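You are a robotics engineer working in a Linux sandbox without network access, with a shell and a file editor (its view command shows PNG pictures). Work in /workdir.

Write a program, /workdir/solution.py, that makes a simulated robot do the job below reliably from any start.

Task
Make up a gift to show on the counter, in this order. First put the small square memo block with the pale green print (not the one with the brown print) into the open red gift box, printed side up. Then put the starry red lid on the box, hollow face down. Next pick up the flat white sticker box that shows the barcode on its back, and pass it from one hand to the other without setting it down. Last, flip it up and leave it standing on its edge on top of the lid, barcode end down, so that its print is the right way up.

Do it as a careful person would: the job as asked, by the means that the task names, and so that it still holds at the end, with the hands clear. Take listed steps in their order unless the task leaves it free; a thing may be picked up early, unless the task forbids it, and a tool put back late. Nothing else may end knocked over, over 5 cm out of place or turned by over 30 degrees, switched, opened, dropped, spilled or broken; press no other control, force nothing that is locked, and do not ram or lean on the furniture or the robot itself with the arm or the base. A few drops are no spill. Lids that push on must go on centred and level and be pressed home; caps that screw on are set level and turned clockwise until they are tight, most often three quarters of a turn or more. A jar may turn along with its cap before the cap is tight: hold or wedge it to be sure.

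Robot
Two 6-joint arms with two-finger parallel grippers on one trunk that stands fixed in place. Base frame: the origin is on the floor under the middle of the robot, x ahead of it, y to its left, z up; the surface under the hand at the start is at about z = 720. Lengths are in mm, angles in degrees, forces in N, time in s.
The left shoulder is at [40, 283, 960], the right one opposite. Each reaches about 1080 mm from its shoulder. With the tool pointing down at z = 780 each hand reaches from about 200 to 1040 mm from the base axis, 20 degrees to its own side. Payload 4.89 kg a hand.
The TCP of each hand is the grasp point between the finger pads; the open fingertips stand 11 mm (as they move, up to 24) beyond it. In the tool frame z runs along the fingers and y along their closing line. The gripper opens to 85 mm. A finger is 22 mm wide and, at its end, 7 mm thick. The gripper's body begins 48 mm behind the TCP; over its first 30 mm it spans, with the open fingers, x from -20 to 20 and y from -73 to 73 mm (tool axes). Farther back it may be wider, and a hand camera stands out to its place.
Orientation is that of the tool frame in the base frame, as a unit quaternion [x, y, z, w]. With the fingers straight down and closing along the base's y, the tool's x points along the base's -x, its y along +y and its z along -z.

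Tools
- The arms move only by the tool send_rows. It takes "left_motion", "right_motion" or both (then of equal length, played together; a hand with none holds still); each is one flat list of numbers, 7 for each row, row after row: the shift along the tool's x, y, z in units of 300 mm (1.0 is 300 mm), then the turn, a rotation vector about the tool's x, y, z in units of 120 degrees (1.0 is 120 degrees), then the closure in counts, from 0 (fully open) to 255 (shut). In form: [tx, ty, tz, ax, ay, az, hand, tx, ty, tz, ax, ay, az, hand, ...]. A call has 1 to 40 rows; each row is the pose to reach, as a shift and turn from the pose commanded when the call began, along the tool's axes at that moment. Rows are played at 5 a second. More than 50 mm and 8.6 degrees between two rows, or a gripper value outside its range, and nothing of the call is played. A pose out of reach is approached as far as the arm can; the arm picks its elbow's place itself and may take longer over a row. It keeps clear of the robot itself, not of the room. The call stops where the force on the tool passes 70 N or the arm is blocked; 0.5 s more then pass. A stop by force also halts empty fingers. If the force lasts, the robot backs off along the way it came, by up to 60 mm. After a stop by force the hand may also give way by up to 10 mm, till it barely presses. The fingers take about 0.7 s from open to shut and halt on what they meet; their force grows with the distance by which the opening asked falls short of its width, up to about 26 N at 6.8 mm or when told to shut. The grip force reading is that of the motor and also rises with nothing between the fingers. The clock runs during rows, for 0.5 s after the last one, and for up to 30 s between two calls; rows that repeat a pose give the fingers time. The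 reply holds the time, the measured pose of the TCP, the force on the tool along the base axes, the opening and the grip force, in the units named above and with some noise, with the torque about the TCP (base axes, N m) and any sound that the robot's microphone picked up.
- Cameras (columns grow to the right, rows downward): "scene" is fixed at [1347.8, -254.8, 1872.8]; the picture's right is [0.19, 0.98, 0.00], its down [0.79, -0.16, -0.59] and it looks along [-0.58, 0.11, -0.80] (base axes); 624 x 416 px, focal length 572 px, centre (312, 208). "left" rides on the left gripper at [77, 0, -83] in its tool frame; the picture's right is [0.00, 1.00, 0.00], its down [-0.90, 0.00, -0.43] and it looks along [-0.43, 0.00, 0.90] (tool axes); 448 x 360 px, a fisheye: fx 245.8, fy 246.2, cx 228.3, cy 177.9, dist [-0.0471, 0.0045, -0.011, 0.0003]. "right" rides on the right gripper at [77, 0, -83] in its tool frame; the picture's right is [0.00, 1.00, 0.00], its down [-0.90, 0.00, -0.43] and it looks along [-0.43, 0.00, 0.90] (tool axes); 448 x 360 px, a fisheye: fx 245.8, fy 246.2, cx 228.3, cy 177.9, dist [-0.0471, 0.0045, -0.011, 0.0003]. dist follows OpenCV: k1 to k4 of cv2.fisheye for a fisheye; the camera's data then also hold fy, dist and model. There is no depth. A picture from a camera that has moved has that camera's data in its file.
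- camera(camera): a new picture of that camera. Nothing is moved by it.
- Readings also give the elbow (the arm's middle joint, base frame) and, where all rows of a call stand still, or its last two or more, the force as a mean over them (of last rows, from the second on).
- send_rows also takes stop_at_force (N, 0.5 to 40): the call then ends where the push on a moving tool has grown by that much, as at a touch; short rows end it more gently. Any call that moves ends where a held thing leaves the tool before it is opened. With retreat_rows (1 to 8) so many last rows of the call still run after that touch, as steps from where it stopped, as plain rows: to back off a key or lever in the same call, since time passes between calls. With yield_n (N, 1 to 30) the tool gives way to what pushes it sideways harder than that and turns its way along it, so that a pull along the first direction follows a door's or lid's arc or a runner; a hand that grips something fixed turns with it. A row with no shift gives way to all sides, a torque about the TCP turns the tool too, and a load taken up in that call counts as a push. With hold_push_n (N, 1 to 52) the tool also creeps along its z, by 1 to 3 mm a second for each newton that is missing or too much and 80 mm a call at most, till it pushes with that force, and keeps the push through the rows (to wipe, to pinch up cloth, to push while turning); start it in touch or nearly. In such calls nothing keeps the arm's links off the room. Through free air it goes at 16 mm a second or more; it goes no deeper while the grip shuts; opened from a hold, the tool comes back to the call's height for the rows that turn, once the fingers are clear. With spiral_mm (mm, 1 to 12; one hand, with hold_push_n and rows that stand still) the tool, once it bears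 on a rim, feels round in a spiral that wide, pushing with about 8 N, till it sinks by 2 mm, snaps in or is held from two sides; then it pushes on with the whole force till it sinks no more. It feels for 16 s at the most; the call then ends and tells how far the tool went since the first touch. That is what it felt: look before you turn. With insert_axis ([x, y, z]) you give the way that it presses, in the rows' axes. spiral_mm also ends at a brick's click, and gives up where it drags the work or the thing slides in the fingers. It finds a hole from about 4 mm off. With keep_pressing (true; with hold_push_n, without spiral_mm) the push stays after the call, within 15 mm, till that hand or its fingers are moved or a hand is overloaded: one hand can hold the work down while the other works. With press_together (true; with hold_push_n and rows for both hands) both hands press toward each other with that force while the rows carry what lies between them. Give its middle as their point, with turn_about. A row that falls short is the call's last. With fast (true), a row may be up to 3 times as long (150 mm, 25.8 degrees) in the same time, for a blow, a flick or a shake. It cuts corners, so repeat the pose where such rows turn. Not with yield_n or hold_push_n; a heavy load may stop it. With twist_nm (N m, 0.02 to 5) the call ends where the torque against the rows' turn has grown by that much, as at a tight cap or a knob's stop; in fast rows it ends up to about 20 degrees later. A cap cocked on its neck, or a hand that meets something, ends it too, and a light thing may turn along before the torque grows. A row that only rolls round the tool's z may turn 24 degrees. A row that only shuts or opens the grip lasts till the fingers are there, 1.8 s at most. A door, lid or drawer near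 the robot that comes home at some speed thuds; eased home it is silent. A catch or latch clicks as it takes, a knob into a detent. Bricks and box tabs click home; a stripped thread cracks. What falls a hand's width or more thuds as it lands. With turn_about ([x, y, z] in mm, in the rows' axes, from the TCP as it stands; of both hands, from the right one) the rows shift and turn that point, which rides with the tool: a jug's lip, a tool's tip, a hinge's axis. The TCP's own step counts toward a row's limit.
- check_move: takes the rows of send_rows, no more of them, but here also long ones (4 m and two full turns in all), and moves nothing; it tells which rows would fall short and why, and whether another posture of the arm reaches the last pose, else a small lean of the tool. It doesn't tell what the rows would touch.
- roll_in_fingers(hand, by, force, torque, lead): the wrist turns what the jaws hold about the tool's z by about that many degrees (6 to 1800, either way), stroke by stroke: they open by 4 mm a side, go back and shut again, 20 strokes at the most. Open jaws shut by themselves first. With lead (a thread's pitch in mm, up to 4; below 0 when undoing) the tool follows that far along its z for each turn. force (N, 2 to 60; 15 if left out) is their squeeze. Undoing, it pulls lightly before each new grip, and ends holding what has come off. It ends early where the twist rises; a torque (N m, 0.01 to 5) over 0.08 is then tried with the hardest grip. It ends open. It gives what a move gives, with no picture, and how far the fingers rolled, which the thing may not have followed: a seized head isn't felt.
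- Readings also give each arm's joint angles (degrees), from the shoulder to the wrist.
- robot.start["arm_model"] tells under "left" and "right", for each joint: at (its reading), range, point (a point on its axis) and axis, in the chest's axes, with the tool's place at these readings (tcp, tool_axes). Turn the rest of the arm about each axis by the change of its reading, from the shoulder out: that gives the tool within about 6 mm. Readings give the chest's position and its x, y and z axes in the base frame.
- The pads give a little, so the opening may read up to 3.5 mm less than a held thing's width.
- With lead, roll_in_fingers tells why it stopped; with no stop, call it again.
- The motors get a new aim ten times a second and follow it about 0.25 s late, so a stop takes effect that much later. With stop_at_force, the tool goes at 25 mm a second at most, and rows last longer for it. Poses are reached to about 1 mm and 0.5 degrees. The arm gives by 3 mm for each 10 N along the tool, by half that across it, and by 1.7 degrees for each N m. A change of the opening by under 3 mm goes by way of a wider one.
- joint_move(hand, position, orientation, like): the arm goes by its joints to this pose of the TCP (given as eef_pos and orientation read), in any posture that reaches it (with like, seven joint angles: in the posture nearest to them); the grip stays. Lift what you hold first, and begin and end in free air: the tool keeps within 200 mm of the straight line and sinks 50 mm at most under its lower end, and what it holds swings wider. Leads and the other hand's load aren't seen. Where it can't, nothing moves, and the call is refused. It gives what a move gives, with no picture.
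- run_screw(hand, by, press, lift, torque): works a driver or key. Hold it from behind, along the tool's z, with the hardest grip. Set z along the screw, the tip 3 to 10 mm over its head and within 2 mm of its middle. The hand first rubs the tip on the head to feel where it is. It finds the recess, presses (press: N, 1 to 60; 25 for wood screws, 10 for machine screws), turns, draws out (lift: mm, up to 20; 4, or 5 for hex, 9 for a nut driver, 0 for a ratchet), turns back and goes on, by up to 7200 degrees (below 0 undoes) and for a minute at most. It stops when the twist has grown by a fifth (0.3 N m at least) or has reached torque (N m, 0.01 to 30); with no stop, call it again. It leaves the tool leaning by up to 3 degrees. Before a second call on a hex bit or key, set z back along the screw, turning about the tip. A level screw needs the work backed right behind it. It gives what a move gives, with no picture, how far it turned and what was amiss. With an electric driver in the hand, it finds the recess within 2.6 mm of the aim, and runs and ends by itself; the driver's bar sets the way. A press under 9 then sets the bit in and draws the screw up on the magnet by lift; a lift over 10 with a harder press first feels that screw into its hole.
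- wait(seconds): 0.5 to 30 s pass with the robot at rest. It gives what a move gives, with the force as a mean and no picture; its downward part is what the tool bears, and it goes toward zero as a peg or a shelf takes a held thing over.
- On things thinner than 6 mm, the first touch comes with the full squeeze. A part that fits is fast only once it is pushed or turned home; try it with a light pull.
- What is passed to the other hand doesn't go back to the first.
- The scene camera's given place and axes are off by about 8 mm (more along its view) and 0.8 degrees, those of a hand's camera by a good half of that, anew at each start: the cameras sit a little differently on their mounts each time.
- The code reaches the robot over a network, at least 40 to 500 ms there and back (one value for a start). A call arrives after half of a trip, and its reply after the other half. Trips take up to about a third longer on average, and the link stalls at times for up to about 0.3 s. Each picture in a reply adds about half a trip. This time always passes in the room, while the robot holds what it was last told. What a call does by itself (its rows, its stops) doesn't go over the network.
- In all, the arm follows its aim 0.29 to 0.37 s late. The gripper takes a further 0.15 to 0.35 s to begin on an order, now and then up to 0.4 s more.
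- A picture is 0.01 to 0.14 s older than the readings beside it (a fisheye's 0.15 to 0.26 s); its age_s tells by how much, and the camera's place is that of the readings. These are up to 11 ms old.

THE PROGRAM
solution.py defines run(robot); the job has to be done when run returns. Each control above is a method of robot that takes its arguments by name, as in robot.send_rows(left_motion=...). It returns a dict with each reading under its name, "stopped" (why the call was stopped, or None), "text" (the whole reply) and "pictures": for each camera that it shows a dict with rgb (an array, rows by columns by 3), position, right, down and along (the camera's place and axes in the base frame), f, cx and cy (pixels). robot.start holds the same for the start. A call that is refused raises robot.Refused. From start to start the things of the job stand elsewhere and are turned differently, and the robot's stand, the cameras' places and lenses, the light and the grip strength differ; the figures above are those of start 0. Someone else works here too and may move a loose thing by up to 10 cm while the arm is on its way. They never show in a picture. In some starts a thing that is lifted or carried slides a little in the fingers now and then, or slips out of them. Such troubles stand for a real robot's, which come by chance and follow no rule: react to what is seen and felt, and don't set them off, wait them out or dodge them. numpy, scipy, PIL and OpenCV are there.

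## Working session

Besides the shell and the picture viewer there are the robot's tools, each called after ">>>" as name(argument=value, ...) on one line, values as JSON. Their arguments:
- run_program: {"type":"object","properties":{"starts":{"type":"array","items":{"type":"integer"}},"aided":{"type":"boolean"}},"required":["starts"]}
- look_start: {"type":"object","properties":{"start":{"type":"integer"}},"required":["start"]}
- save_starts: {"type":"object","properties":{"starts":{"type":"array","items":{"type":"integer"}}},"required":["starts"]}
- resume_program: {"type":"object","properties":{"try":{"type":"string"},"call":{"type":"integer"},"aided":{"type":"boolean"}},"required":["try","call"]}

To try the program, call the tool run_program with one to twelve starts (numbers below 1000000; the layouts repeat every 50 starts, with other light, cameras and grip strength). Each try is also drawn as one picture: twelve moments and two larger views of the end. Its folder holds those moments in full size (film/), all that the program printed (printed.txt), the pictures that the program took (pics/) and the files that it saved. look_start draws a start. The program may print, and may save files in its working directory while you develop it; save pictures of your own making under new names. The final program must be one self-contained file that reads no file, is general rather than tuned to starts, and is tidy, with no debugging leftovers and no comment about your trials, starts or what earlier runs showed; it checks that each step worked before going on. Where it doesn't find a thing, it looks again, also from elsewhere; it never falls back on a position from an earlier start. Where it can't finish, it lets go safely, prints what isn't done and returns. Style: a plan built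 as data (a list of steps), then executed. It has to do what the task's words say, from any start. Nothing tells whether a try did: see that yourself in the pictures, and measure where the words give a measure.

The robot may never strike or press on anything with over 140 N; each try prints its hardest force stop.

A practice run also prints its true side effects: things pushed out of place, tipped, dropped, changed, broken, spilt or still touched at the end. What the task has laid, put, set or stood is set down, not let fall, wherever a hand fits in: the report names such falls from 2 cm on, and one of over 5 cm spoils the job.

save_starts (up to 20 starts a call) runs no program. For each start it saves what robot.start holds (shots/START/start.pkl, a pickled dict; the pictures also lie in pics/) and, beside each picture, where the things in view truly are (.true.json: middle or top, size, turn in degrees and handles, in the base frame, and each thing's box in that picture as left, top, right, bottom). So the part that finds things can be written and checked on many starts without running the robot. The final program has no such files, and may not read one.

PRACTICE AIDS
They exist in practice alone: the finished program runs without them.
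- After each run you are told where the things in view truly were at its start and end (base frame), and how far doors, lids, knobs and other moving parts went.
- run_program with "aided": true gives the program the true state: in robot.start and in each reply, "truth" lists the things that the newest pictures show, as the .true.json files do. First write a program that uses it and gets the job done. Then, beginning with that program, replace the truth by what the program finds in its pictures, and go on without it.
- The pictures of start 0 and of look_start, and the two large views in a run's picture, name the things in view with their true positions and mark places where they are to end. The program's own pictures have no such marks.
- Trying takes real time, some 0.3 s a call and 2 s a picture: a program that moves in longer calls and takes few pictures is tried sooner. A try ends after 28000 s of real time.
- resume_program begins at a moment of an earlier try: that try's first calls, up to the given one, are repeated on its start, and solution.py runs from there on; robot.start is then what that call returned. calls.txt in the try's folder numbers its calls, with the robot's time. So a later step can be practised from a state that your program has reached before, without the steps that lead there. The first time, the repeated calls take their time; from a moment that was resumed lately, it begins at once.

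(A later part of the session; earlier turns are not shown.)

```bash
cd /workdir; cat dev/base.py; cat dev/e4.py; cat dev/tab.txt
```

```text
import numpy as np, time, pickle
from scipy.spatial.transform import Rotation as Rot
HANDS=('left','right')
def pose(p,R):
    T=np.eye(4);T[:3,:3]=R;T[:3,3]=p;return T
def rot(axis,deg):
    a=np.array(axis,float);return Rot.from_rotvec(a/np.linalg.norm(a)*np.radians(deg)).as_matrix()
DOWN=np.diag([-1.,1,-1])
X,Y,Z=np.eye(3)
def lerp(A,B,t):
    r=Rot.from_matrix(A[:3,:3].T@B[:3,:3]).as_rotvec()
    return pose(A[:3,3]*(1-t)+B[:3,3]*t,A[:3,:3]@Rot.from_rotvec(r*t).as_matrix())
def dist(A,B):
    return np.linalg.norm(A[:3,3]-B[:3,3]),np.degrees(Rot.from_matrix(A[:3,:3].T@B[:3,:3]).magnitude())
class Rig:
    def __init__(s,robot):
        s.r=robot;s.last=robot.start;s.grip={h:0 for h in HANDS};s.cmd={h:s.meas(h) for h in HANDS};s.truth={}
        s.note(robot.start)
    def note(s,r):
        if 'left_eef_pos' in r: s.last=r
        for t in r.get('truth',[]) or []:
            if 'centre' in t: s.truth[t['name']]=t
    def meas(s,h):
        return pose(s.last[h+'_eef_pos'],Rot.from_quat(s.last[h+'_orientation']).as_matrix())
    def row(s,h,T,g):
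        D=np.linalg.inv(s.cmd[h])@T
        return [*(D[:3,3]/300),*(np.degrees(Rot.from_matrix(D[:3,:3]).as_rotvec())/120),g]
    def play(s,paths,grip={},**kw):
        s.grip.update(grip)
        n=len(next(iter(paths.values())))
        for i in range(0,n,40):
            a={h+'_motion':[float(v) for T in P[i:i+40] for v in s.row(h,T,s.grip[h])] for h,P in paths.items()}
            r=s.r.send_rows(**a,**kw);s.note(r)
            for h,P in paths.items():
                s.cmd[h]=P[i:i+40][-1] if not (r['stopped'] or 'hold_push_n' in kw) else s.meas(h)
            if r['stopped']: print('STOP',r['stopped']);break
        return r
    def move(s,goal,grip={},mm=40,deg=8,hold=0,**kw):
        n=max(1,*[int(np.ceil(max(dist(s.cmd[h],T)[0]/mm,dist(s.cmd[h],T)[1]/deg))) for h,T in goal.items()])
        return s.play({h:[lerp(s.cmd[h],T,(i+1)/n) for i in range(n)]+[T]*hold for h,T in goal.items()},grip,**kw)
    def show(s,tag=''):
        r=s.last
        for h in HANDS:
            T=s.meas(h);e=np.degrees(Rot.from_matrix(T[:3,:3]@s.cmd[h][:3,:3].T).as_rotvec())
            print(tag,'t',r['time'],h,r[h+'_eef_pos'],'err',(T[:3,3]-s.cmd[h][:3,3]).round(1),e.round(2),'F',r[h+'_contact_force'],'M',r[h+'_moment'],'w',r[h+'_gripper_width'],r[h+'_gripper_force'])
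    def check(s,goal):
        n=len(next(iter(goal.values())))
        r=s.r.check_move(**{h+'_motion':[float(v) for T in P for v in s.row(h,T,s.grip[h])] for h,P in goal.items()})
        return r
def tip(w): return 24-56.85+np.sqrt(57.15**2-(w/2-5.9)**2)
def counts(w): return int(round((85-w)*3))
def run(robot):
    g=Rig(robot)
    up=lambda L,d:pose(L[:3,3]+Z*d,L[:3,:3])
    sh=lambda L,d:pose(L[:3,3]+np.array(d),L[:3,:3])
    def st(tag):
        r=g.last;l,rr=g.meas('left'),g.meas('right')
        print(tag,r['time'],'sep %.1f'%np.linalg.norm(l[:3,3]-rr[:3,3]),'mid',((l[:3,3]+rr[:3,3])/2).round(1),'F',r['left_contact_force'],r['right_contact_force'],(r['stopped'] or '')[:60])
    def one(h,tag):
        r=g.last;print(tag,r['time'],r[h+'_eef_pos'],'F',r[h+'_contact_force'],r.get(h+'_mean force'),'M',r[h+'_moment'],r[h+'_gripper_width'],r[h+'_gripper_force'],r[h+'_joint angles'],(r['stopped'] or '')[:60])
    def tr(tag,n='gift box lid',c='scene'):
        g.note(robot.camera(camera=c));t=g.truth[n];print('   ',tag,t['centre'],t['yaw'],t['tilt'],t['foot_top_z'],'box',g.truth['red gift box']['centre'],g.truth['red gift box']['yaw']);return t
    def drag(h,c,top,d,w,F,R):
        g.move({h:pose([c[0],c[1],top+70],R)},{h:counts(w)});g.move({h:pose([c[0],c[1],top+tip(w)+4],R)})
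        g.move({h:pose([c[0],c[1],top+tip(w)-4],R)},mm=2,stop_at_force=3)
        g.move({h:sh(g.cmd[h],d)},mm=6,hold_push_n=F);one(h,'drag')
        g.move({h:up(g.cmd[h],80)})
    t=g.truth['gift box lid'];drag('right',t['centre'],740,[50,-20,0],60,5,DOWN);t=tr('lid dragged by 50,-20')
    L=pose(t['centre'],rot(Z,t['yaw']))
    lean=25
    def hands(L,gap):
        out={}
        for h,s in (('left',1),('right',-1)):
            n=s*L[:3,1];z=-n*np.sin(np.radians(lean))-Z*np.cos(np.radians(lean));x=-n*np.cos(np.radians(lean))+Z*np.sin(np.radians(lean))
            p=L[:3,3]+n*(59+gap)+Z*2
            out[h]=pose(p-z*11-x*11,np.c_[x,np.cross(z,x),z])
        return out
    P=dict(hold_push_n=16,press_together=True)
    g.move(hands(up(L,100),12),{'left':0,'right':0});g.move(hands(L,12),mm=20);g.move(hands(L,1),mm=3)
    g.play({h:[g.cmd[h]]*8 for h in HANDS},**P);st('pr')
    rel={h:np.linalg.inv(g.meas(h))@L for h in HANDS}
    def held():
        a,b=[(g.meas(h)@rel[h]) for h in HANDS];return lerp(a,b,.5)
    def carry(B,step=4,**kw):
        A=held();d,a=dist(A,B);k=max(2,int(np.ceil(max(d,a*2)/step)));rl={h:np.linalg.inv(A)@g.cmd[h] for h in HANDS}
        g.play({h:[lerp(A,B,(i+1)/k)@rl[h] for i in range(k)] for h in HANDS},**P,**kw)
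        st('carry');print('      err',(held()[:3,3]-B[:3,3]).round(1),np.degrees(Rot.from_matrix(held()[:3,:3]@B[:3,:3].T).as_rotvec()).round(2))
    carry(up(L,70));b=g.truth['red gift box'];B=pose([*b['centre'][:2],800],rot(Z,b['yaw']-180))
    for f in (.34,.5,1): carry(lerp(held(),B,f))
    tr('over',c='left')
    carry(up(B,-6),2);carry(up(B,-6),2)
    for z in (-10,-14,-20,-26,-29,-31): carry(up(B,z),1)
    tr('down',c='left')
    g.move(hands(held(),12),mm=3);g.move({h:up(g.cmd[h],100) for h in HANDS});tr('released',c='left')
    g.move({'left':pose([600,200,1000],DOWN),'right':pose([600,-200,1000],DOWN)})
    N='winter sticker box';s=g.truth[N];drag('left',np.array(s['centre'])+[8,0,0],738,[-50,0,0],60,5,DOWN);s=tr('dragged',N,'left')
    c=np.array(s['centre'])
    def pinch(c,side,beta,cam,back=0):
        z=rot(Z,-side*beta)@X;x=np.cross(Z,z)*cam
        return pose(c+[-74+16,side*40,0]-z*back,np.c_[x,np.cross(z,x),z])
    A=pinch(c,1,35,1,70)
    g.move({'left':up(A,200)});g.move({'left':A},{'left':counts(50)});robot.camera(camera='left');g.move({'left':pinch(c,1,35,1)},mm=15);one('left','at')
    g.move({'left':g.cmd['left']},{'left':255});one('left','shut')
    g.move({'left':up(g.cmd['left'],60)},mm=10,hold=4);one('left','lifted');s=tr('lifted',N,'left');c=np.array(s['centre'])
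    A=pinch(c,-1,35,-1,70);print(g.check({'right':[up(A,150),A,pinch(c,-1,35,-1)]})['text'])
    g.move({'right':up(A,150)});g.move({'right':A},{'right':counts(50)});robot.camera(camera='right');g.move({'right':pinch(c,-1,35,-1)},mm=15);one('right','at')
    g.move({'right':g.cmd['right']},{'right':255});one('right','shut');one('left','')
    g.move({'left':g.cmd['left']},{'left':counts(50)});g.move({'left':pinch(c,1,35,1,70)},mm=15);g.move({'left':up(g.cmd['left'],250)});one('right','has');s=tr('passed',N)
    g.move({'left':pose([520,400,1080],DOWN)})
    S=pose(c,np.eye(3));G=np.linalg.inv(S)@pinch(c,-1,35,-1)
    E=pose([*b['centre'][:2],782+74],rot(Z,-60)@rot(Y,90))
    g.move({'right':up(S,140)@G},mm=25);g.move({'right':up(E,50)@G},mm=25,deg=5);tr('flipped',N)
    g.move({'right':up(E,6)@G},mm=10);g.move({'right':up(E,-6)@G},mm=1,stop_at_force=3);one('right','touch');tr('touch',N)
    g.move({'right':g.cmd['right']},{'right':counts(50)});A=g.cmd['right'];g.move({'right':sh(A,-A[:3,2]*70)},mm=10);tr('end',N);robot.camera(camera='left')
0 cam [1347.8 -254.8 1872.8] 571.5 L [630.2, 202.5, 958.4] R [628.7, -224.6, 977.0] [0.1, -0.1, 960.2]
     memo block [860.0, 27.0, 731.0] [70.0, 70.0, 22.0] 90.0 0 [720.0, 742.0]
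     gift box lid [637.0, -379.0, 730.0] [158.0, 118.0, 20.0] -119.0 0 [720.0, 740.0]
     red gift box [753.0, 30.0, 750.0] [150.0, 110.0, 60.0] 93.0 0 [720.0, 780.0]
     winter sticker box [641.0, 230.0, 729.0] [125.0, 18.0, 148.0] -90.0 90 [720.0, 738.0]
     shopping basket right handle [731.0, 503.0, 954.0] None None None None
     spray bottle trigger [928.0, 375.0, 945.0] None None None None
     sponge [855.0, 370.0, 736.0] None None None None
     parcel [910.0, -370.0, 755.0] [200.0, 140.0, 70.0] -93.0 0 [720.0, 790.0]
     spray bottle [965.0, 375.0, 855.0] [111.0, 58.0, 270.0] 0.0 0 [720.0, 990.0]
1 cam [ 593.7  605.7 1433.5] 413.8 L [527.9, 188.3, 1047.5] R [643.3, -297.2, 1009.7] [-0.0, 0.2, 960.1]
     memo block [826.0, -62.0, 731.0] [70.0, 70.0, 22.0] -81.0 0 [720.0, 742.0]
     gift box lid [682.0, -393.0, 730.0] [158.0, 118.0, 20.0] -170.0 0 [720.0, 740.0]
     red gift box [878.0, 56.0, 750.0] [150.0, 110.0, 60.0] 173.0 0 [720.0, 780.0]
     winter sticker box [641.0, 230.0, 729.0] [125.0, 18.0, 148.0] -90.0 90 [720.0, 738.0]
     parcel [910.0, -370.0, 755.0] [200.0, 140.0, 70.0] -93.0 0 [720.0, 790.0]
     shopping basket right handle [731.0, 503.0, 954.0] None None None None
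     marker pen [882.0, -525.0, 729.0] [135.0, 20.0, 18.0] -15.0 0 [720.0, 738.0]
2 cam [1085.3  693.8 1320.3] 571.5 L [643.5, 466.9, 984.7] R [732.8, -250.1, 957.7] [0.1, 0.1, 960.1]
     memo block [735.0, 53.0, 731.0] [70.0, 70.0, 22.0] 124.0 0 [720.0, 742.0]
     gift box lid [749.0, -109.0, 730.0] [158.0, 118.0, 20.0] -105.0 0 [720.0, 740.0]
     red gift box [887.0, 171.0, 750.0] [150.0, 110.0, 60.0] -121.0 0 [720.0, 780.0]
     winter sticker box [691.0, 280.0, 729.0] [125.0, 18.0, 148.0] -90.0 90 [720.0, 738.0]
     shopping basket right handle [781.0, 553.0, 954.0] None None None None
     parcel [960.0, -320.0, 755.0] [200.0, 140.0, 70.0] -93.0 0 [720.0, 790.0]
     shopping basket [780.0, 715.0, 835.0] [430.0, 300.0, 230.0] -90.0 0 [720.0, 950.0]
     spray bottle trigger [978.0, 425.0, 945.0] None None None None
     sponge [905.0, 420.0, 736.0] None None None None
     marker pen [932.0, -475.0, 729.0] [135.0, 20.0, 18.0] -15.0 0 [720.0, 738.0]
     spray bottle [1015.0, 425.0, 855.0] [111.0, 58.0, 270.0] 0.0 0 [720.0, 990.0]
     shopping basket left handle [781.0, 877.0, 954.0] None None None None
     pen pot [1050.0, -478.0, 769.0] [80.0, 80.0, 98.0] -90.0 0 [720.0, 818.0]
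3 cam [1207.8  469.7 1453.7] 496.2 L [568.0, 381.8, 1033.0] R [670.7, -255.5, 987.0] [-0.0, -0.0, 960.1]
     memo block [1000.0, 190.0, 731.0] [70.0, 70.0, 22.0] 40.0 0 [720.0, 742.0]
     gift box lid [908.0, -92.0, 730.0] [158.0, 118.0, 20.0] 21.0 0 [720.0, 740.0]
     red gift box [769.0, 86.0, 750.0] [150.0, 110.0, 60.0] 160.0 0 [720.0, 780.0]
     winter sticker box [691.0, 280.0, 729.0] [125.0, 18.0, 148.0] -90.0 90 [720.0, 738.0]
     shopping basket right handle [781.0, 553.0, 954.0] None None None None
     parcel [960.0, -320.0, 755.0] [200.0, 140.0, 70.0] -93.0 0 [720.0, 790.0]
     marker pen [932.0, -475.0, 729.0] [135.0, 20.0, 18.0] -15.0 0 [720.0, 738.0]
     shopping basket [780.0, 715.0, 835.0] [430.0, 300.0, 230.0] -90.0 0 [720.0, 950.0]
4 cam [1054.1 -654.7 1490.2] 400.8 L [648.9, 157.0, 991.3] R [564.5, -330.3, 1001.2] [-0.1, -0.1, 960.0]
     memo block [768.0, 105.0, 731.0] [70.0, 70.0, 22.0] -70.0 0 [720.0, 742.0]
     gift box lid [700.0, -442.0, 730.0] [158.0, 118.0, 20.0] 74.0 0 [720.0, 740.0]
     red gift box [709.0, -132.0, 750.0] [150.0, 110.0, 60.0] -65.0 0 [720.0, 780.0]
     winter sticker box [641.0, 230.0, 729.0] [125.0, 18.0, 148.0] -90.0 90 [720.0, 738.0]
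     spray bottle trigger [928.0, 375.0, 945.0] None None None None
     shopping basket right handle [731.0, 503.0, 954.0] None None None None
     sponge [855.0, 370.0, 736.0] None None None None
     spray bottle [965.0, 375.0, 855.0] [111.0, 58.0, 270.0] 0.0 0 [720.0, 990.0]
     parcel [910.0, -370.0, 755.0] [200.0, 140.0, 70.0] -93.0 0 [720.0, 790.0]
5 cam [1271.7  232.3 1456.1] 567.0 L [607.6, 199.0, 1058.0] R [612.1, -240.1, 959.6] [-0.1, 0.1, 959.9]
     memo block [920.0, -58.0, 731.0] [70.0, 70.0, 22.0] -110.0 0 [720.0, 742.0]
     gift box lid [718.0, -303.0, 730.0] [158.0, 118.0, 20.0] -30.0 0 [720.0, 740.0]
     red gift box [702.0, -63.0, 750.0] [150.0, 110.0, 60.0] -87.0 0 [720.0, 780.0]
     winter sticker box [691.0, 230.0, 729.0] [125.0, 18.0, 148.0] -90.0 90 [720.0, 738.0]
     shopping basket right handle [781.0, 503.0, 954.0] None None None None
     parcel [960.0, -370.0, 755.0] [200.0, 140.0, 70.0] -93.0 0 [720.0, 790.0]
     spray bottle trigger [978.0, 375.0, 945.0] None None None None
6 cam [1146.8  486.5 1324.3] 547.3 L [507.4, 364.5, 1043.3] R [621.6, -111.3, 981.4] [0.0, -0.1, 959.9]
     memo block [789.0, 192.0, 731.0] [70.0, 70.0, 22.0] -28.0 0 [720.0, 742.0]
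     gift box lid [651.0, -222.0, 730.0] [158.0, 118.0, 20.0] -105.0 0 [720.0, 740.0]
     red gift box [637.0, 111.0, 750.0] [150.0, 110.0, 60.0] 94.0 0 [720.0, 780.0]
     winter sticker box [591.0, 280.0, 729.0] [125.0, 18.0, 148.0] -90.0 90 [720.0, 738.0]
     shopping basket right handle [681.0, 553.0, 954.0] None None None None
     spray bottle trigger [878.0, 425.0, 945.0] None None None None
     parcel [860.0, -320.0, 755.0] [200.0, 140.0, 70.0] -93.0 0 [720.0, 790.0]
     sponge [805.0, 420.0, 736.0] None None None None
     shopping basket [680.0, 715.0, 835.0] [430.0, 300.0, 230.0] -90.0 0 [720.0, 950.0]
7 cam [1098.3  217.2 1569.1] 571.5 L [547.0, 122.3, 1027.2] R [518.6, -333.7, 1019.1] [-0.1, 0.1, 960.0]
     memo block [753.0, -131.0, 731.0] [70.0, 70.0, 22.0] -134.0 0 [720.0, 742.0]
     gift box lid [722.0, -342.0, 730.0] [158.0, 118.0, 20.0] -168.0 0 [720.0, 740.0]
     red gift box [610.0, -47.0, 750.0] [150.0, 110.0, 60.0] 92.0 0 [720.0, 780.0]
     winter sticker box [641.0, 230.0, 729.0] [125.0, 18.0, 148.0] -90.0 90 [720.0, 738.0]
     shopping basket right handle [731.0, 503.0, 954.0] None None None None
8 cam [1006.9 -765.  1469.2] 422.3 L [524.1, 199.1, 1035.6] R [611.9, -328.8, 991.1] [-0.0, 0.0, 960.0]
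     memo block [946.0, -33.0, 731.0] [70.0, 70.0, 22.0] 100.0 0 [720.0, 742.0]
     gift box lid [658.0, -421.0, 730.0] [158.0, 118.0, 20.0] -61.0 0 [720.0, 740.0]
     red gift box [734.0, -105.0, 750.0] [150.0, 110.0, 60.0] -86.0 0 [720.0, 780.0]
     winter sticker box [641.0, 280.0, 729.0] [125.0, 18.0, 148.0] -90.0 90 [720.0, 738.0]
     parcel [910.0, -320.0, 755.0] [200.0, 140.0, 70.0] -93.0 0 [720.0, 790.0]
     marker pen [882.0, -475.0, 729.0] [135.0, 20.0, 18.0] -15.0 0 [720.0, 738.0]
     shopping basket right handle [731.0, 553.0, 954.0] None None None None
9 cam [ 835.  -726.6 1512.1] 382.0 L [546.4, 125.6, 974.0] R [505.0, -243.4, 1040.9] [-0.1, -0.1, 959.6]
     memo block [808.0, -151.0, 731.0] [70.0, 70.0, 22.0] 40.0 0 [720.0, 742.0]
     gift box lid [662.0, -450.0, 730.0] [158.0, 118.0, 20.0] 172.0 0 [720.0, 740.0]
     red gift box [631.0, 47.0, 750.0] [150.0, 110.0, 60.0] -168.0 0 [720.0, 780.0]
     winter sticker box [641.0, 230.0, 729.0] [125.0, 18.0, 148.0] -90.0 90 [720.0, 738.0]
     shopping basket right handle [731.0, 503.0, 954.0] None None None None
10 cam [1156.4  436.6 1406.4] 508.9 L [602.1, 168.1, 1012.8] R [558.7, -203.6, 1001.0] [0.0, 0.1, 959.9]
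     memo block [808.0, -116.0, 731.0] [70.0, 70.0, 22.0] 117.0 0 [720.0, 742.0]
     gift box lid [754.0, -421.0, 730.0] [158.0, 118.0, 20.0] 126.0 0 [720.0, 740.0]
     red gift box [912.0, 80.0, 750.0] [150.0, 110.0, 60.0] 48.0 0 [720.0, 780.0]
< truncated lines 208-236 >
... [657.9, 349.9, 1034.6] R [630.4, -307.7, 990.4] [-0.1, -0.0, 960.0]
     memo block [961.0, -5.0, 731.0] [70.0, 70.0, 22.0] -47.0 0 [720.0, 742.0]
     gift box lid [841.0, -170.0, 730.0] [158.0, 118.0, 20.0] 106.0 0 [720.0, 740.0]
     red gift box [789.0, 90.0, 750.0] [150.0, 110.0, 60.0] -94.0 0 [720.0, 780.0]
     winter sticker box [641.0, 180.0, 729.0] [125.0, 18.0, 148.0] -90.0 90 [720.0, 738.0]
     shopping basket right handle [731.0, 453.0, 954.0] None None None None
     spray bottle trigger [928.0, 325.0, 945.0] None None None None
     shopping basket [730.0, 615.0, 835.0] [430.0, 300.0, 230.0] -90.0 0 [720.0, 950.0]
     sponge [855.0, 320.0, 736.0] None None None None
     spray bottle [965.0, 325.0, 855.0] [111.0, 58.0, 270.0] 0.0 0 [720.0, 990.0]
     parcel [910.0, -420.0, 755.0] [200.0, 140.0, 70.0] -93.0 0 [720.0, 790.0]
     shopping basket left handle [731.0, 777.0, 954.0] None None None None
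14 cam [ 967.3  546.1 1467.8] 530.8 L [604.1, 247.9, 1051.6] R [650.1, -343.3, 1014.0] [0.1, 0.0, 960.0]
     memo block [1027.0, -214.0, 731.0] [70.0, 70.0, 22.0] -73.0 0 [720.0, 742.0]
     gift box lid [738.0, -145.0, 730.0] [158.0, 118.0, 20.0] -94.0 0 [720.0, 740.0]
     red gift box [924.0, -12.0, 750.0] [150.0, 110.0, 60.0] -22.0 0 [720.0, 780.0]
     winter sticker box [691.0, 180.0, 729.0] [125.0, 18.0, 148.0] -90.0 90 [720.0, 738.0]
     shopping basket right handle [781.0, 453.0, 954.0] None None None None
     spray bottle trigger [978.0, 325.0, 945.0] None None None None
     parcel [960.0, -420.0, 755.0] [200.0, 140.0, 70.0] -93.0 0 [720.0, 790.0]
     sponge [905.0, 320.0, 736.0] None None None None
15 cam [ 976.9  539.  1388.7] 484.1 L [592.5, 250.6, 1045.0] R [681.8, -338.4, 1058.6] [0.1, -0.1, 960.0]
     memo block [705.0, -114.0, 731.0] [70.0, 70.0, 22.0] 1.0 0 [720.0, 742.0]
     gift box lid [613.0, -397.0, 730.0] [158.0, 118.0, 20.0] 2.0 0 [720.0, 740.0]
     red gift box [821.0, 106.0, 750.0] [150.0, 110.0, 60.0] 74.0 0 [720.0, 780.0]
     winter sticker box [591.0, 230.0, 729.0] [125.0, 18.0, 148.0] -90.0 90 [720.0, 738.0]
     shopping basket right handle [681.0, 503.0, 954.0] None None None None
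     spray bottle trigger [878.0, 375.0, 945.0] None None None None
     parcel [860.0, -370.0, 755.0] [200.0, 140.0, 70.0] -93.0 0 [720.0, 790.0]
     sponge [805.0, 370.0, 736.0] None None None None
     marker pen [832.0, -525.0, 729.0] [135.0, 20.0, 18.0] -15.0 0 [720.0, 738.0]
     spray bottle [915.0, 375.0, 855.0] [111.0, 58.0, 270.0] 0.0 0 [720.0, 990.0]
     pen pot [950.0, -528.0, 769.0] [80.0, 80.0, 98.0] -90.0 0 [720.0, 818.0]
16 cam [1223.8  100.9 1534.6] 505.4 L [667.5, 276.1, 961.7] R [627.2, -359.5, 981.5] [0.1, -0.0, 960.1]
     memo block [874.0, -83.0, 731.0] [70.0, 70.0, 22.0] 37.0 0 [720.0, 742.0]
     gift box lid [606.0, -468.0, 730.0] [158.0, 118.0, 20.0] 55.0 0 [720.0, 740.0]
     red gift box [696.0, 10.0, 750.0] [150.0, 110.0, 60.0] -88.0 0 [720.0, 780.0]
     winter sticker box [591.0, 180.0, 729.0] [125.0, 18.0, 148.0] -90.0 90 [720.0, 738.0]
     shopping basket right handle [681.0, 453.0, 954.0] None None None None
     spray bottle trigger [878.0, 325.0, 945.0] None None None None
     sponge [805.0, 320.0, 736.0] None None None None
     spray bottle [915.0, 325.0, 855.0] [111.0, 58.0, 270.0] 0.0 0 [720.0, 990.0]
     parcel [860.0, -420.0, 755.0] [200.0, 140.0, 70.0] -93.0 0 [720.0, 790.0]
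     shopping basket [680.0, 615.0, 835.0] [430.0, 300.0, 230.0] -90.0 0 [720.0, 950.0]
     marker pen [832.0, -575.0, 729.0] [135.0, 20.0, 18.0] -15.0 0 [720.0, 738.0]
     gift card [1015.0, 300.0, 720.0] [85.0, 55.0, 1.0] -90.0 0 [720.0, 721.0]
     stamp card [1015.0, 205.0, 720.0] [85.0, 55.0, 1.0] -90.0 0 [720.0, 721.0]
     pen pot [950.0, -578.0, 769.0] [80.0, 80.0, 98.0] -90.0 0 [720.0, 818.0]
17 cam [1534.3  504.6 1555.6] 571.5 L [582.3, 232.9, 986.1] R [616.5, -327.1, 1055.3] [0.0, 0.0, 960.0]
     memo block [951.0, -22.0, 731.0] [70.0, 70.0, 22.0] -176.0 0 [720.0, 742.0]
     gift box lid [667.0, -227.0, 730.0] [158.0, 118.0, 20.0] -19.0 0 [720.0, 740.0]
     red gift box [743.0, -39.0, 750.0] [150.0, 110.0, 60.0] -162.0 0 [720.0, 780.0]
     winter sticker box [641.0, 230.0, 729.0] [125.0, 18.0, 148.0] -90.0 90 [720.0, 738.0]
     shopping basket right handle [731.0, 503.0, 954.0] None None None None
     spray bottle trigger [928.0, 375.0, 945.0] None None None None
     sponge [855.0, 370.0, 736.0] None None None None
     parcel [910.0, -370.0, 755.0] [200.0, 140.0, 70.0] -93.0 0 [720.0, 790.0]
     spray bottle [965.0, 375.0, 855.0] [111.0, 58.0, 270.0] 0.0 0 [720.0, 990.0]
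18 cam [1670.1  153.2 1577. ] 571.5 L [575.2, 174.2, 957.3] R [546.7, -266.8, 988.5] [-0.2, -0.2, 960.0]
     memo block [826.0, -241.0, 731.0] [70.0, 70.0, 22.0] -106.0 0 [720.0, 742.0]
     gift box lid [702.0, -423.0, 730.0] [158.0, 118.0, 20.0] 134.0 0 [720.0, 740.0]
     red gift box [778.0, -42.0, 750.0] [150.0, 110.0, 60.0] -49.0 0 [720.0, 780.0]
     winter sticker box [691.0, 230.0, 729.0] [125.0, 18.0, 148.0] -90.0 90 [720.0, 738.0]
     shopping basket right handle [781.0, 503.0, 954.0] None None None None
     sponge [905.0, 370.0, 736.0] None None None None
19 cam [1051.6 -659.9 1461. ] 426.0 L [709.8, 211.6, 982.4] R [692.2, -341.1, 1044.0] [0.1, 0.1, 959.8]
     memo block [755.0, -92.0, 731.0] [70.0, 70.0, 22.0] -85.0 0 [720.0, 742.0]
     gift box lid [676.0, -404.0, 730.0] [158.0, 118.0, 20.0] 106.0 0 [720.0, 740.0]
     red gift box [832.0, 63.0, 750.0] [150.0, 110.0, 60.0] -31.0 0 [720.0, 780.0]
     winter sticker box [591.0, 180.0, 729.0] [125.0, 18.0, 148.0] -90.0 90 [720.0, 738.0]
     spray bottle trigger [878.0, 325.0, 945.0] None None None None
     shopping basket right handle [681.0, 453.0, 954.0] None None None None
     sponge [805.0, 320.0, 736.0] None None None None
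     spray bottle [915.0, 325.0, 855.0] [111.0, 58.0, 270.0] 0.0 0 [720.0, 990.0]
     parcel [860.0, -420.0, 755.0] [200.0, 140.0, 70.0] -93.0 0 [720.0, 790.0]
     stamp card [1015.0, 205.0, 720.0] [85.0, 55.0, 1.0] -90.0 0 [720.0, 721.0]
     gift card [1015.0, 300.0, 720.0] [85.0, 55.0, 1.0] -90.0 0 [720.0, 721.0]
     marker pen [832.0, -575.0, 729.0] [135.0, 20.0, 18.0] -15.0 0 [720.0, 738.0]
     rubber stamp [1050.0, 115.0, 752.0] [28.0, 21.0, 64.0] -75.0 0 [720.0, 784.0]
     shopping basket [680.0, 615.0, 835.0] [430.0, 300.0, 230.0] -90.0 0 [720.0, 950.0]
20 cam [1202.  -212.6 1543.9] 447.8 L [706.0, 265.9, 994.1] R [596.4, -270.9, 1017.6] [0.1, -0.1, 960.0]
     memo block [945.0, -31.0, 731.0] [70.0, 70.0, 22.0] 164.0 0 [720.0, 742.0]
     gift box lid [722.0, -269.0, 730.0] [158.0, 118.0, 20.0] -55.0 0 [720.0, 740.0]
     red gift box [861.0, 125.0, 750.0] [150.0, 110.0, 60.0] 131.0 0 [720.0, 780.0]
     winter sticker box [641.0, 230.0, 729.0] [125.0, 18.0, 148.0] -90.0 90 [720.0, 738.0]
     shopping basket right handle [731.0, 503.0, 954.0] None None None None
     spray bottle trigger [928.0, 375.0, 945.0] None None None None
     sponge [855.0, 370.0, 736.0] None None None None
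     spray bottle [965.0, 375.0, 855.0] [111.0, 58.0, 270.0] 0.0 0 [720.0, 990.0]
     parcel [910.0, -370.0, 755.0] [200.0, 140.0, 70.0] -93.0 0 [720.0, 790.0]
     shopping basket [730.0, 665.0, 835.0] [430.0, 300.0, 230.0] -90.0 0 [720.0, 950.0]
21 cam [1348.9 -237.1 1457. ] 513.1 L [687.6, 358.9, 996.0] R [530.0, -182.7, 966.3] [-0.1, 0.1, 959.9]
     memo block [922.0, -42.0, 731.0] [70.0, 70.0, 22.0] 46.0 0 [720.0, 742.0]
     gift box lid [707.0, -352.0, 730.0] [158.0, 118.0, 20.0] 47.0 0 [720.0, 740.0]
     red gift box [804.0, 153.0, 750.0] [150.0, 110.0, 60.0] 0.0 0 [720.0, 780.0]
     winter sticker box [641.0, 230.0, 729.0] [125.0, 18.0, 148.0] -90.0 90 [720.0, 738.0]
     shopping basket right handle [731.0, 503.0, 954.0] None None None None
     spray bottle trigger [928.0, 375.0, 945.0] None None None None
     sponge [855.0, 370.0, 736.0] None None None None
     spray bottle [965.0, 375.0, 855.0] [111.0, 58.0, 270.0] 0.0 0 [720.0, 990.0]
     shopping basket [730.0, 665.0, 835.0] [430.0, 300.0, 230.0] -90.0 0 [720.0, 950.0]
22 cam [1267.1 -435.7 1456.9] 484.0 L [686.6, 284.9, 1033.9] R [567.5, -313.8, 979.8] [0.0, 0.0, 959.9]
     memo block [833.0, 108.0, 731.0] [70.0, 70.0, 22.0] 64.0 0 [720.0, 742.0]
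     gift box lid [692.0, -423.0, 730.0] [158.0, 118.0, 20.0] 137.0 0 [720.0, 740.0]
     red gift box [668.0, -65.0, 750.0] [150.0, 110.0, 60.0] -1.0 0 [720.0, 780.0]
     winter sticker box [641.0, 230.0, 729.0] [125.0, 18.0, 148.0] -90.0 90 [720.0, 738.0]
     shopping basket right handle [731.0, 503.0, 954.0] None None None None
     spray bottle trigger [928.0, 375.0, 945.0] None None None None
     sponge [855.0, 370.0, 736.0] None None None None
     spray bottle [965.0, 375.0, 855.0] [111.0, 58.0, 270.0] 0.0 0 [720.0, 990.0]
     parcel [910.0, -370.0, 755.0] [200.0, 140.0, 70.0] -93.0 0 [720.0, 790.0]
     shopping basket [730.0, 665.0, 835.0] [430.0, 300.0, 230.0] -90.0 0 [720.0, 950.0]
23 cam [1385.2  573.2 1651.2] 571.5 L [578.4, 362.1, 991.9] R [632.1, -160.6, 990.0] [0.0, -0.0, 960.0]
     memo block [840.0, 14.0, 731.0] [70.0, 70.0, 22.0] -142.0 0 [720.0, 742.0]
     gift box lid [700.0, -231.0, 730.0] [158.0, 118.0, 20.0] 19.0 0 [720.0, 740.0]
     red gift box [679.0, 81.0, 750.0] [150.0, 110.0, 60.0] 160.0 0 [720.0, 780.0]
     winter sticker box [641.0, 280.0, 729.0] [125.0, 18.0, 148.0] -90.0 90 [720.0, 738.0]
     shopping basket right handle [731.0, 553.0, 954.0] None None None None
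     spray bottle trigger [928.0, 425.0, 945.0] None None None None
     sponge [855.0, 420.0, 736.0] None None None None
     parcel [910.0, -320.0, 755.0] [200.0, 140.0, 70.0] -93.0 0 [720.0, 790.0]
     shopping basket [730.0, 715.0, 835.0] [430.0, 300.0, 230.0] -90.0 0 [720.0, 950.0]
     spray bottle [965.0, 425.0, 855.0] [111.0, 58.0, 270.0] 0.0 0 [720.0, 990.0]
24 cam [1042.4  558.7 1363.1] 571.5 L [657.3, 254.6, 964.3] R [591.0, -222.0, 1004.2] [0.1, -0.1, 960.0]
     memo block [901.0, -171.0, 731.0] [70.0, 70.0, 22.0] 58.0 0 [720.0, 742.0]
     gift box lid [619.0, -192.0, 730.0] [158.0, 118.0, 20.0] -26.0 0 [720.0, 740.0]
     red gift box [783.0, 38.0, 750.0] [150.0, 110.0, 60.0] 144.0 0 [720.0, 780.0]
     winter sticker box [591.0, 180.0, 729.0] [125.0, 18.0, 148.0] -90.0 90 [720.0, 738.0]
     shopping basket right handle [681.0, 453.0, 954.0] None None None None
     spray bottle trigger [878.0, 325.0, 945.0] None None None None
     sponge [805.0, 320.0, 736.0] None None None None
     spray bottle [915.0, 325.0, 855.0] [111.0, 58.0, 270.0] 0.0 0 [720.0, 990.0]
     shopping basket [680.0, 615.0, 835.0] [430.0, 300.0, 230.0] -90.0 0 [720.0, 950.0]
     parcel [860.0, -420.0, 755.0] [200.0, 140.0, 70.0] -93.0 0 [720.0, 790.0]
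     gift card [1015.0, 300.0, 720.0] [85.0, 55.0, 1.0] -90.0 0 [720.0, 721.0]
     stamp card [1015.0, 205.0, 720.0] [85.0, 55.0, 1.0] -90.0 0 [720.0, 721.0]
25 cam [1230.4   91.6 1425. ] 479.8 L [613.9, 334.6, 1055.2] R [577.1, -219.3, 1051.5] [-0.1, -0.1, 960.0]
     memo block [865.0, -92.0, 731.0] [70.0, 70.0, 22.0] -86.0 0 [720.0, 742.0]
     gift box lid [593.0, -154.0, 730.0] [158.0, 118.0, 20.0] -111.0 0 [720.0, 740.0]
     red gift box [629.0, 95.0, 750.0] [150.0, 110.0, 60.0] -137.0 0 [720.0, 780.0]
     winter sticker box [591.0, 280.0, 729.0] [125.0, 18.0, 148.0] -90.0 90 [720.0, 738.0]
     shopping basket right handle [681.0, 553.0, 954.0] None None None None
     spray bottle trigger [878.0, 425.0, 945.0] None None None None
     sponge [805.0, 420.0, 736.0] None None None None
     spray bottle [915.0, 425.0, 855.0] [111.0, 58.0, 270.0] 0.0 0 [720.0, 990.0]
     parcel [860.0, -320.0, 755.0] [200.0, 140.0, 70.0] -93.0 0 [720.0, 790.0]
     shopping basket [680.0, 715.0, 835.0] [430.0, 300.0, 230.0] -90.0 0 [720.0, 950.0]
26 cam [1061.2  344.5 1514.9] 461.1 L [544.0, 135.2, 1000.5] R [535.5, -354.0, 1054.8] [-0.0, -0.0, 959.9]
     memo block [798.0, -249.0, 731.0] [70.0, 70.0, 22.0] 15.0 0 [720.0, 742.0]
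     gift box lid [631.0, -498.0, 730.0] [158.0, 118.0, 20.0] 143.0 0 [720.0, 740.0]
     red gift box [821.0, 71.0, 750.0] [150.0, 110.0, 60.0] 17.0 0 [720.0, 780.0]
     winter sticker box [641.0, 180.0, 729.0] [125.0, 18.0, 148.0] -90.0 90 [720.0, 738.0]
     shopping basket right handle [731.0, 453.0, 954.0] None None None None
     spray bottle trigger [928.0, 325.0, 945.0] None None None None
     sponge [855.0, 320.0, 736.0] None None None None
27 cam [ 981.5  494.9 1458.1] 571.5 L [535.2, 166.7, 976.2] R [653.4, -301.0, 1060.7] [0.1, -0.1, 960.0]
     memo block [816.0, 20.0, 731.0] [70.0, 70.0, 22.0] -164.0 0 [720.0, 742.0]
     gift box lid [820.0, -135.0, 730.0] [158.0, 118.0, 20.0] -109.0 0 [720.0, 740.0]
     red gift box [633.0, -62.0, 750.0] [150.0, 110.0, 60.0] 165.0 0 [720.0, 780.0]
     winter sticker box [591.0, 230.0, 729.0] [125.0, 18.0, 148.0] -90.0 90 [720.0, 738.0]
     shopping basket right handle [681.0, 503.0, 954.0] None None None None
     parcel [860.0, -370.0, 755.0] [200.0, 140.0, 70.0] -93.0 0 [720.0, 790.0]
     spray bottle trigger [878.0, 375.0, 945.0] None None None None
     sponge [805.0, 370.0, 736.0] None None None None
     marker pen [832.0, -525.0, 729.0] [135.0, 20.0, 18.0] -15.0 0 [720.0, 738.0]
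28 cam [1465.9 -379.1 1376.8] 534.6 L [660.2, 242.7, 1030.3] R [658.2, -310.4, 995.1] [0.0, -0.0, 960.1]
     memo block [972.0, -139.0, 731.0] [70.0, 70.0, 22.0] 49.0 0 [720.0, 742.0]
     gift box lid [689.0, -423.0, 730.0] [158.0, 118.0, 20.0] -55.0 0 [720.0, 740.0]
     red gift box [765.0, -57.0, 750.0] [150.0, 110.0, 60.0] 9.0 0 [720.0, 780.0]
     winter sticker box [641.0, 230.0, 729.0] [125.0, 18.0, 148.0] -90.0 90 [720.0, 738.0]
     shopping basket right handle [731.0, 503.0, 954.0] None None None None
     spray bottle trigger [928.0, 375.0, 945.0] None None None None
     parcel [910.0, -370.0, 755.0] [200.0, 140.0, 70.0] -93.0 0 [720.0, 790.0]
     sponge [855.0, 370.0, 736.0] None None None None
     spray bottle [965.0, 375.0, 855.0] [111.0, 58.0, 270.0] 0.0 0 [720.0, 990.0]
     marker pen [882.0, -525.0, 729.0] [135.0, 20.0, 18.0] -15.0 0 [720.0, 738.0]
29 cam [ 817.5  592.4 1538.5] 456.5 L [641.2, 384.5, 1014.8] R [524.8, -197.1, 1043.8] [-0.0, 0.2, 960.2]
     memo block [1007.0, 133.0, 731.0] [70.0, 70.0, 22.0] 0.0 0 [720.0, 742.0]
     gift box lid [722.0, -157.0, 730.0] [158.0, 118.0, 20.0] 169.0 0 [720.0, 740.0]
     red gift box [824.0, 95.0, 750.0] [150.0, 110.0, 60.0] 150.0 0 [720.0, 780.0]
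     winter sticker box [691.0, 280.0, 729.0] [125.0, 18.0, 148.0] -90.0 90 [720.0, 738.0]
     shopping basket right handle [781.0, 553.0, 954.0] None None None None
     spray bottle trigger [978.0, 425.0, 945.0] None None None None
     sponge [905.0, 420.0, 736.0] None None None None
     shopping basket [780.0, 715.0, 835.0] [430.0, 300.0, 230.0] -90.0 0 [720.0, 950.0]
     spray bottle [1015.0, 425.0, 855.0] [111.0, 58.0, 270.0] 0.0 0 [720.0, 990.0]
```

```bash
cd /workdir; cat dev/vt.py; cat dev/vt4.py; cat dev/e5.py; cat dev/cat.py; ls runs | tail -20; ls runs/009_start0 runs/009_start0/pics | head -60
```

```text
import sys,time,pickle
sys.path.insert(0,'dev')
exec(open('src/p1_geometry.py').read());exec(open('src/p2_vision.py').read())
from sv import load
TN={MEMO:'memo block',BOX:'red gift box',LID:'gift box lid',STICKER:'winter sticker box'}
def views_of(s):
    S=load(s);D=S['data'];mounts={c:np.zeros(6) for c in ('left','right','scene')}
    V=[]
    for d in D:
        tools={e['cam']:e['tool'] for e in D if e['tag']==d['tag'] and e['cam']!='scene'}
        if d['tag']=='after': tools={e['cam']:e['tool'] for e in D if e['tag']=='survey4'}
        cover=np.concatenate([body_balls(h,joints(h,T),85) for h,T in tools.items()])
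        v=View(d['cam'],d['pic'],mounts,cover);v.tag=d['tag'];V.append(v)
    truth={n:D[0]['truth'][t] for n,t in TN.items()};truth[MEMO]=S['memo']
    return V,truth
def err(n,T,t):
    yaw=t['yaw']+(90 if n==STICKER else 0)
    return np.round([*(place(T)[:2]-t['centre'][:2]),wrapped(heading(T)-yaw,90 if n==MEMO else 180)],1)
STARTS=(0,3,9,11,14,17,21,29)
if __name__=='__main__':
  for s in STARTS:
    V,truth=views_of(s);H=[v for v in V if v.tag.startswith('survey') or (v.tag=='start' and v.camera!='scene')]
    t=time.time();things={}
    for n in SIZE:
        F=[fit_thing(H,n,T) for T in rough_places(H,n,AREA)]
        print(s,n,' | '.join(f"{err(n,f.pose,truth[n])} {f.support:.2f}" for f in F))
        things[n]=min(F,key=lambda f:np.abs(err(n,f.pose,truth[n])).sum()).pose
    t1=time.time();calibrate(H,things,HANDS,(7,4,2,2));
    print('  cal',[ (err(n,T,truth[n]).tolist(),round(judge(H,n,T).support,2)) for n,T in things.items()],{c:V[0].mounts[c].round(1).tolist() for c in HANDS},round(t1-t,1),round(time.time()-t1,1))
    print('  close',[(err(n,(f:=fit_thing([v],n,things[n])).pose,truth[n]).tolist(),round(f.support,2)) for n,v in zip((MEMO,BOX,LID,STICKER),(V[-4],V[-2],V[-3],V[-1]))])
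    if s==3:break
exec(open('dev/vt.py').read().split("if __name__")[0]);exec(open('src/p3_scene.py').read())
cache=pickle.load(open('dev/cal.pkl','rb'));tiles=[];masks=[]
for s in STARTS:
    V,truth=views_of(s);V[0].mounts.update(cache[s][0]);things=cache[s][1];o=np.array(truth[STICKER]['centre'][:2])-[641,230]
    H=[v for v in V if v.tag.startswith(('survey','start','after'))]
    t=time.time();E=counter_edge([v for v in H if v.camera!='scene']);C=Clutter(H,things,E)
    brown=fit_thing(H,MEMO,lying(MEMO,*(o+[1078,-230]),-86)).pose
    print(s,round(time.time()-t,1),'edge',place(E)[0]-o[0],heading(E).round(1),'star %.2f %.2f'%(starriness(H,things[LID]),starriness(H,shifted(things[BOX],Z*20))),'memo',np.round([print_colours(H,things[MEMO]),print_colours([V[-4]],things[MEMO]),print_colours(H,brown)],3).tolist(),'bar %.2f %.2f %.2f'%(barcode_ahead(H,things[STICKER]),barcode_ahead([V[-1]],things[STICKER]),barcode_ahead([V[0]],things[STICKER])))
    h=(C.full*(np.arange(C.full.shape[2])+1)).max(-1)
    im=cv2.applyColorMap((np.sqrt(h/43)*255).astype(np.uint8),cv2.COLORMAP_JET);im[h==0]=255;im=cv2.resize(im,None,fx=2.5,fy=2.5,interpolation=0)
    def rect(T,size,col):
        p=carried(T,np.array([[1,1,0],[1,-1,0],[-1,-1,0],[-1,1,0]])*np.array(size)/2);cv2.polylines(im,[np.int32(((p[:,:2]-C.origin[:2])/7+.5)*2.5)[:,::-1].copy()],True,col,1)
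    for n,T in things.items(): rect(T,SIZE[n],(0,0,0))
    for c,sz,y in (((910,-370),(200,140,0),-93),((965,375),(111,58,0),0),((730,665),(430,300,0),90),((855,370),(60,90,0),0)): rect(pose([*(o+c),0],turn(Z,y)),sz,(255,0,255))
    tiles.append(im)
    if s in (0,21):
        for v in (V[5],V[6],V[9],V[10]):
            m=v.rgb[:,:,::-1].copy();m[open_ground(v,things)>9000]*=.35;masks.append(cv2.resize(m.astype(np.uint8),(450,300)))
cv2.imwrite('dev/v.png',np.vstack([np.hstack(tiles[i:i+4]) for i in (0,4)]+[np.hstack(masks[i:i+4]) for i in (0,4)]))
def run(robot):
    g=Rig(robot);data=[]
    def keep(c,p,tag):
        data.append(dict(cam=c,pic=p,tool=g.meas(c) if c!='scene' else None,tag=tag,truth=dict(g.truth),all=None))
    def snap(c,tag):
        r=robot.camera(camera=c);g.note(r);keep(c,r['pictures'][c],tag);data[-1]['all']=r['truth']
    memo=[t for t in robot.start['truth'] if t['name']=='memo block'][0]
    for c,p in robot.start['pictures'].items(): keep(c,p,'start')
    g.move({h:pose([*g.cmd[h][:2,3],1100],DOWN) for h in HANDS})
    V=[(560,230,1130,0,15),(800,160,1100,0,10),(740,170,1100,80,0),(720,330,1120,-70,10),(790,200,1070,-150,0)]
    for i,(x,y,z,yaw,pitch) in enumerate(V):
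        if i==3: g.move({h:pose([730,s*250,1110],DOWN) for h,s in zip(HANDS,(1,-1))})
        g.move({h:pose([x,s*y,z],rot(Z,s*yaw)@rot(Y,-pitch)@DOWN) for h,s in zip(HANDS,(1,-1))},hold=2,mm=48,deg=8.4)
        g.show(str(i))
        for h in HANDS: snap(h,f'survey{i}')
    snap('scene','after')
    g.move({h:pose([560,s*330,1100],DOWN) for h,s in zip(HANDS,(1,-1))},mm=48,deg=8.4)
    for name,h in (('memo','right' if memo['centre'][1]<0 else 'left'),('gift box lid','right'),('red gift box','left'),('winter sticker box','left')):
        c=np.array((memo if name=='memo' else g.truth[name])['centre']);base=np.array([60,420 if h=='left' else -420])
        d=c[:2]-base;yaw=np.degrees(np.arctan2(d[1],d[0]));R=rot(Z,yaw)@rot(Y,-(15 if np.linalg.norm(d)>860 else 0))@DOWN
        eye=c-R@np.array([-.2,0,.98])*(210 if name=='memo' else 260)
        T=pose(eye-R@[77,0,-83],R);home=g.cmd[h].copy();U=pose([*(T[:2,3]*.8+home[:2,3]*.2),1030],R)
        g.move({h:U});g.move({h:T},hold=2);snap(h,name);g.move({h:U});g.move({h:home})
    pickle.dump(dict(data=data,memo=memo),open('survey.pkl','wb'))
import sys,cv2,numpy as np
# usage: cat.py out scale cols files...
out,sc,cols=sys.argv[1],float(sys.argv[2]),int(sys.argv[3])
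ims=[cv2.resize(cv2.imread(f),None,fx=sc,fy=sc,interpolation=cv2.INTER_CUBIC if sc>1 else cv2.INTER_AREA) for f in sys.argv[4:]]
H=max(i.shape[0] for i in ims);W=max(i.shape[1] for i in ims)
ims=[cv2.copyMakeBorder(i,0,H-i.shape[0],0,W-i.shape[1],0) for i in ims]
while len(ims)%cols: ims.append(np.zeros_like(ims[0]))
cv2.imwrite(out,np.vstack([np.hstack(ims[i:i+cols]) for i in range(0,len(ims),cols)]))
002_start1
004_start0
005_start24
006_start24
007_start24
008_start24
009_start0
009_start11
009_start14
009_start17
009_start21
009_start29
009_start3
009_start9
runs/009_start0:
calls.txt
film
film.png
pics
printed.txt
solution.py
survey.pkl

runs/009_start0/pics:
000_left.json
000_left.png
000_right.json
000_right.png
000_scene.json
000_scene.png
003_left.json
003_left.png
004_right.json
004_right.png
007_left.json
007_left.png
008_right.json
008_right.png
010_left.json
010_left.png
011_right.json
011_right.png
015_left.json
015_left.png
016_right.json
016_right.png
019_left.json
019_left.png
020_right.json
020_right.png
021_scene.json
021_scene.png
026_left.json
026_left.png
032_right.json
032_right.png
039_left.json
039_left.png
045_left.json
045_left.png
```

View /workdir/start0/pics/000_scene.png

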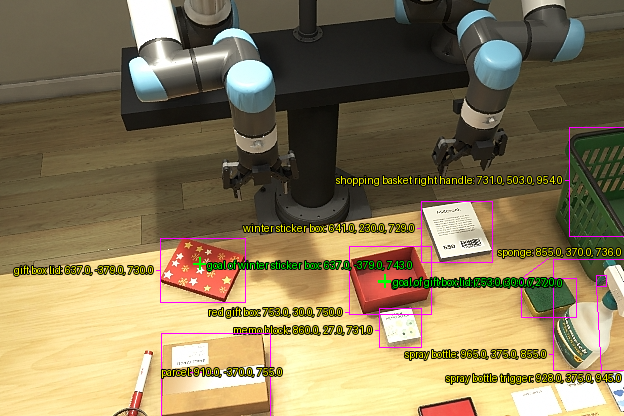

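```bash
cd /workdir; cat dev/sv.py; python dev/cat.py dev/v.png 0.9 4 runs/009_start14/pics/0{03,07,10,15,19}_left.png runs/009_start14/pics/0{04,08,11,16,20}_right.png runs/009_start14/pics/000_left.png runs/009_start14/pics/000_right.png
```

```text
import pickle,sys,cv2,numpy as np
def load(s): return pickle.load(open(f'/workdir/runs/009_start{s}/survey.pkl','rb'))
if __name__=='__main__':
    D=load(int(sys.argv[1]))['data']
    ims=[d['pic']['rgb'][:,:,::-1] for d in D if d['cam']!='scene']
    cv2.imwrite('dev/v.png',np.vstack([np.hstack(ims[i:i+4]) for i in range(0,16,4)]))
```

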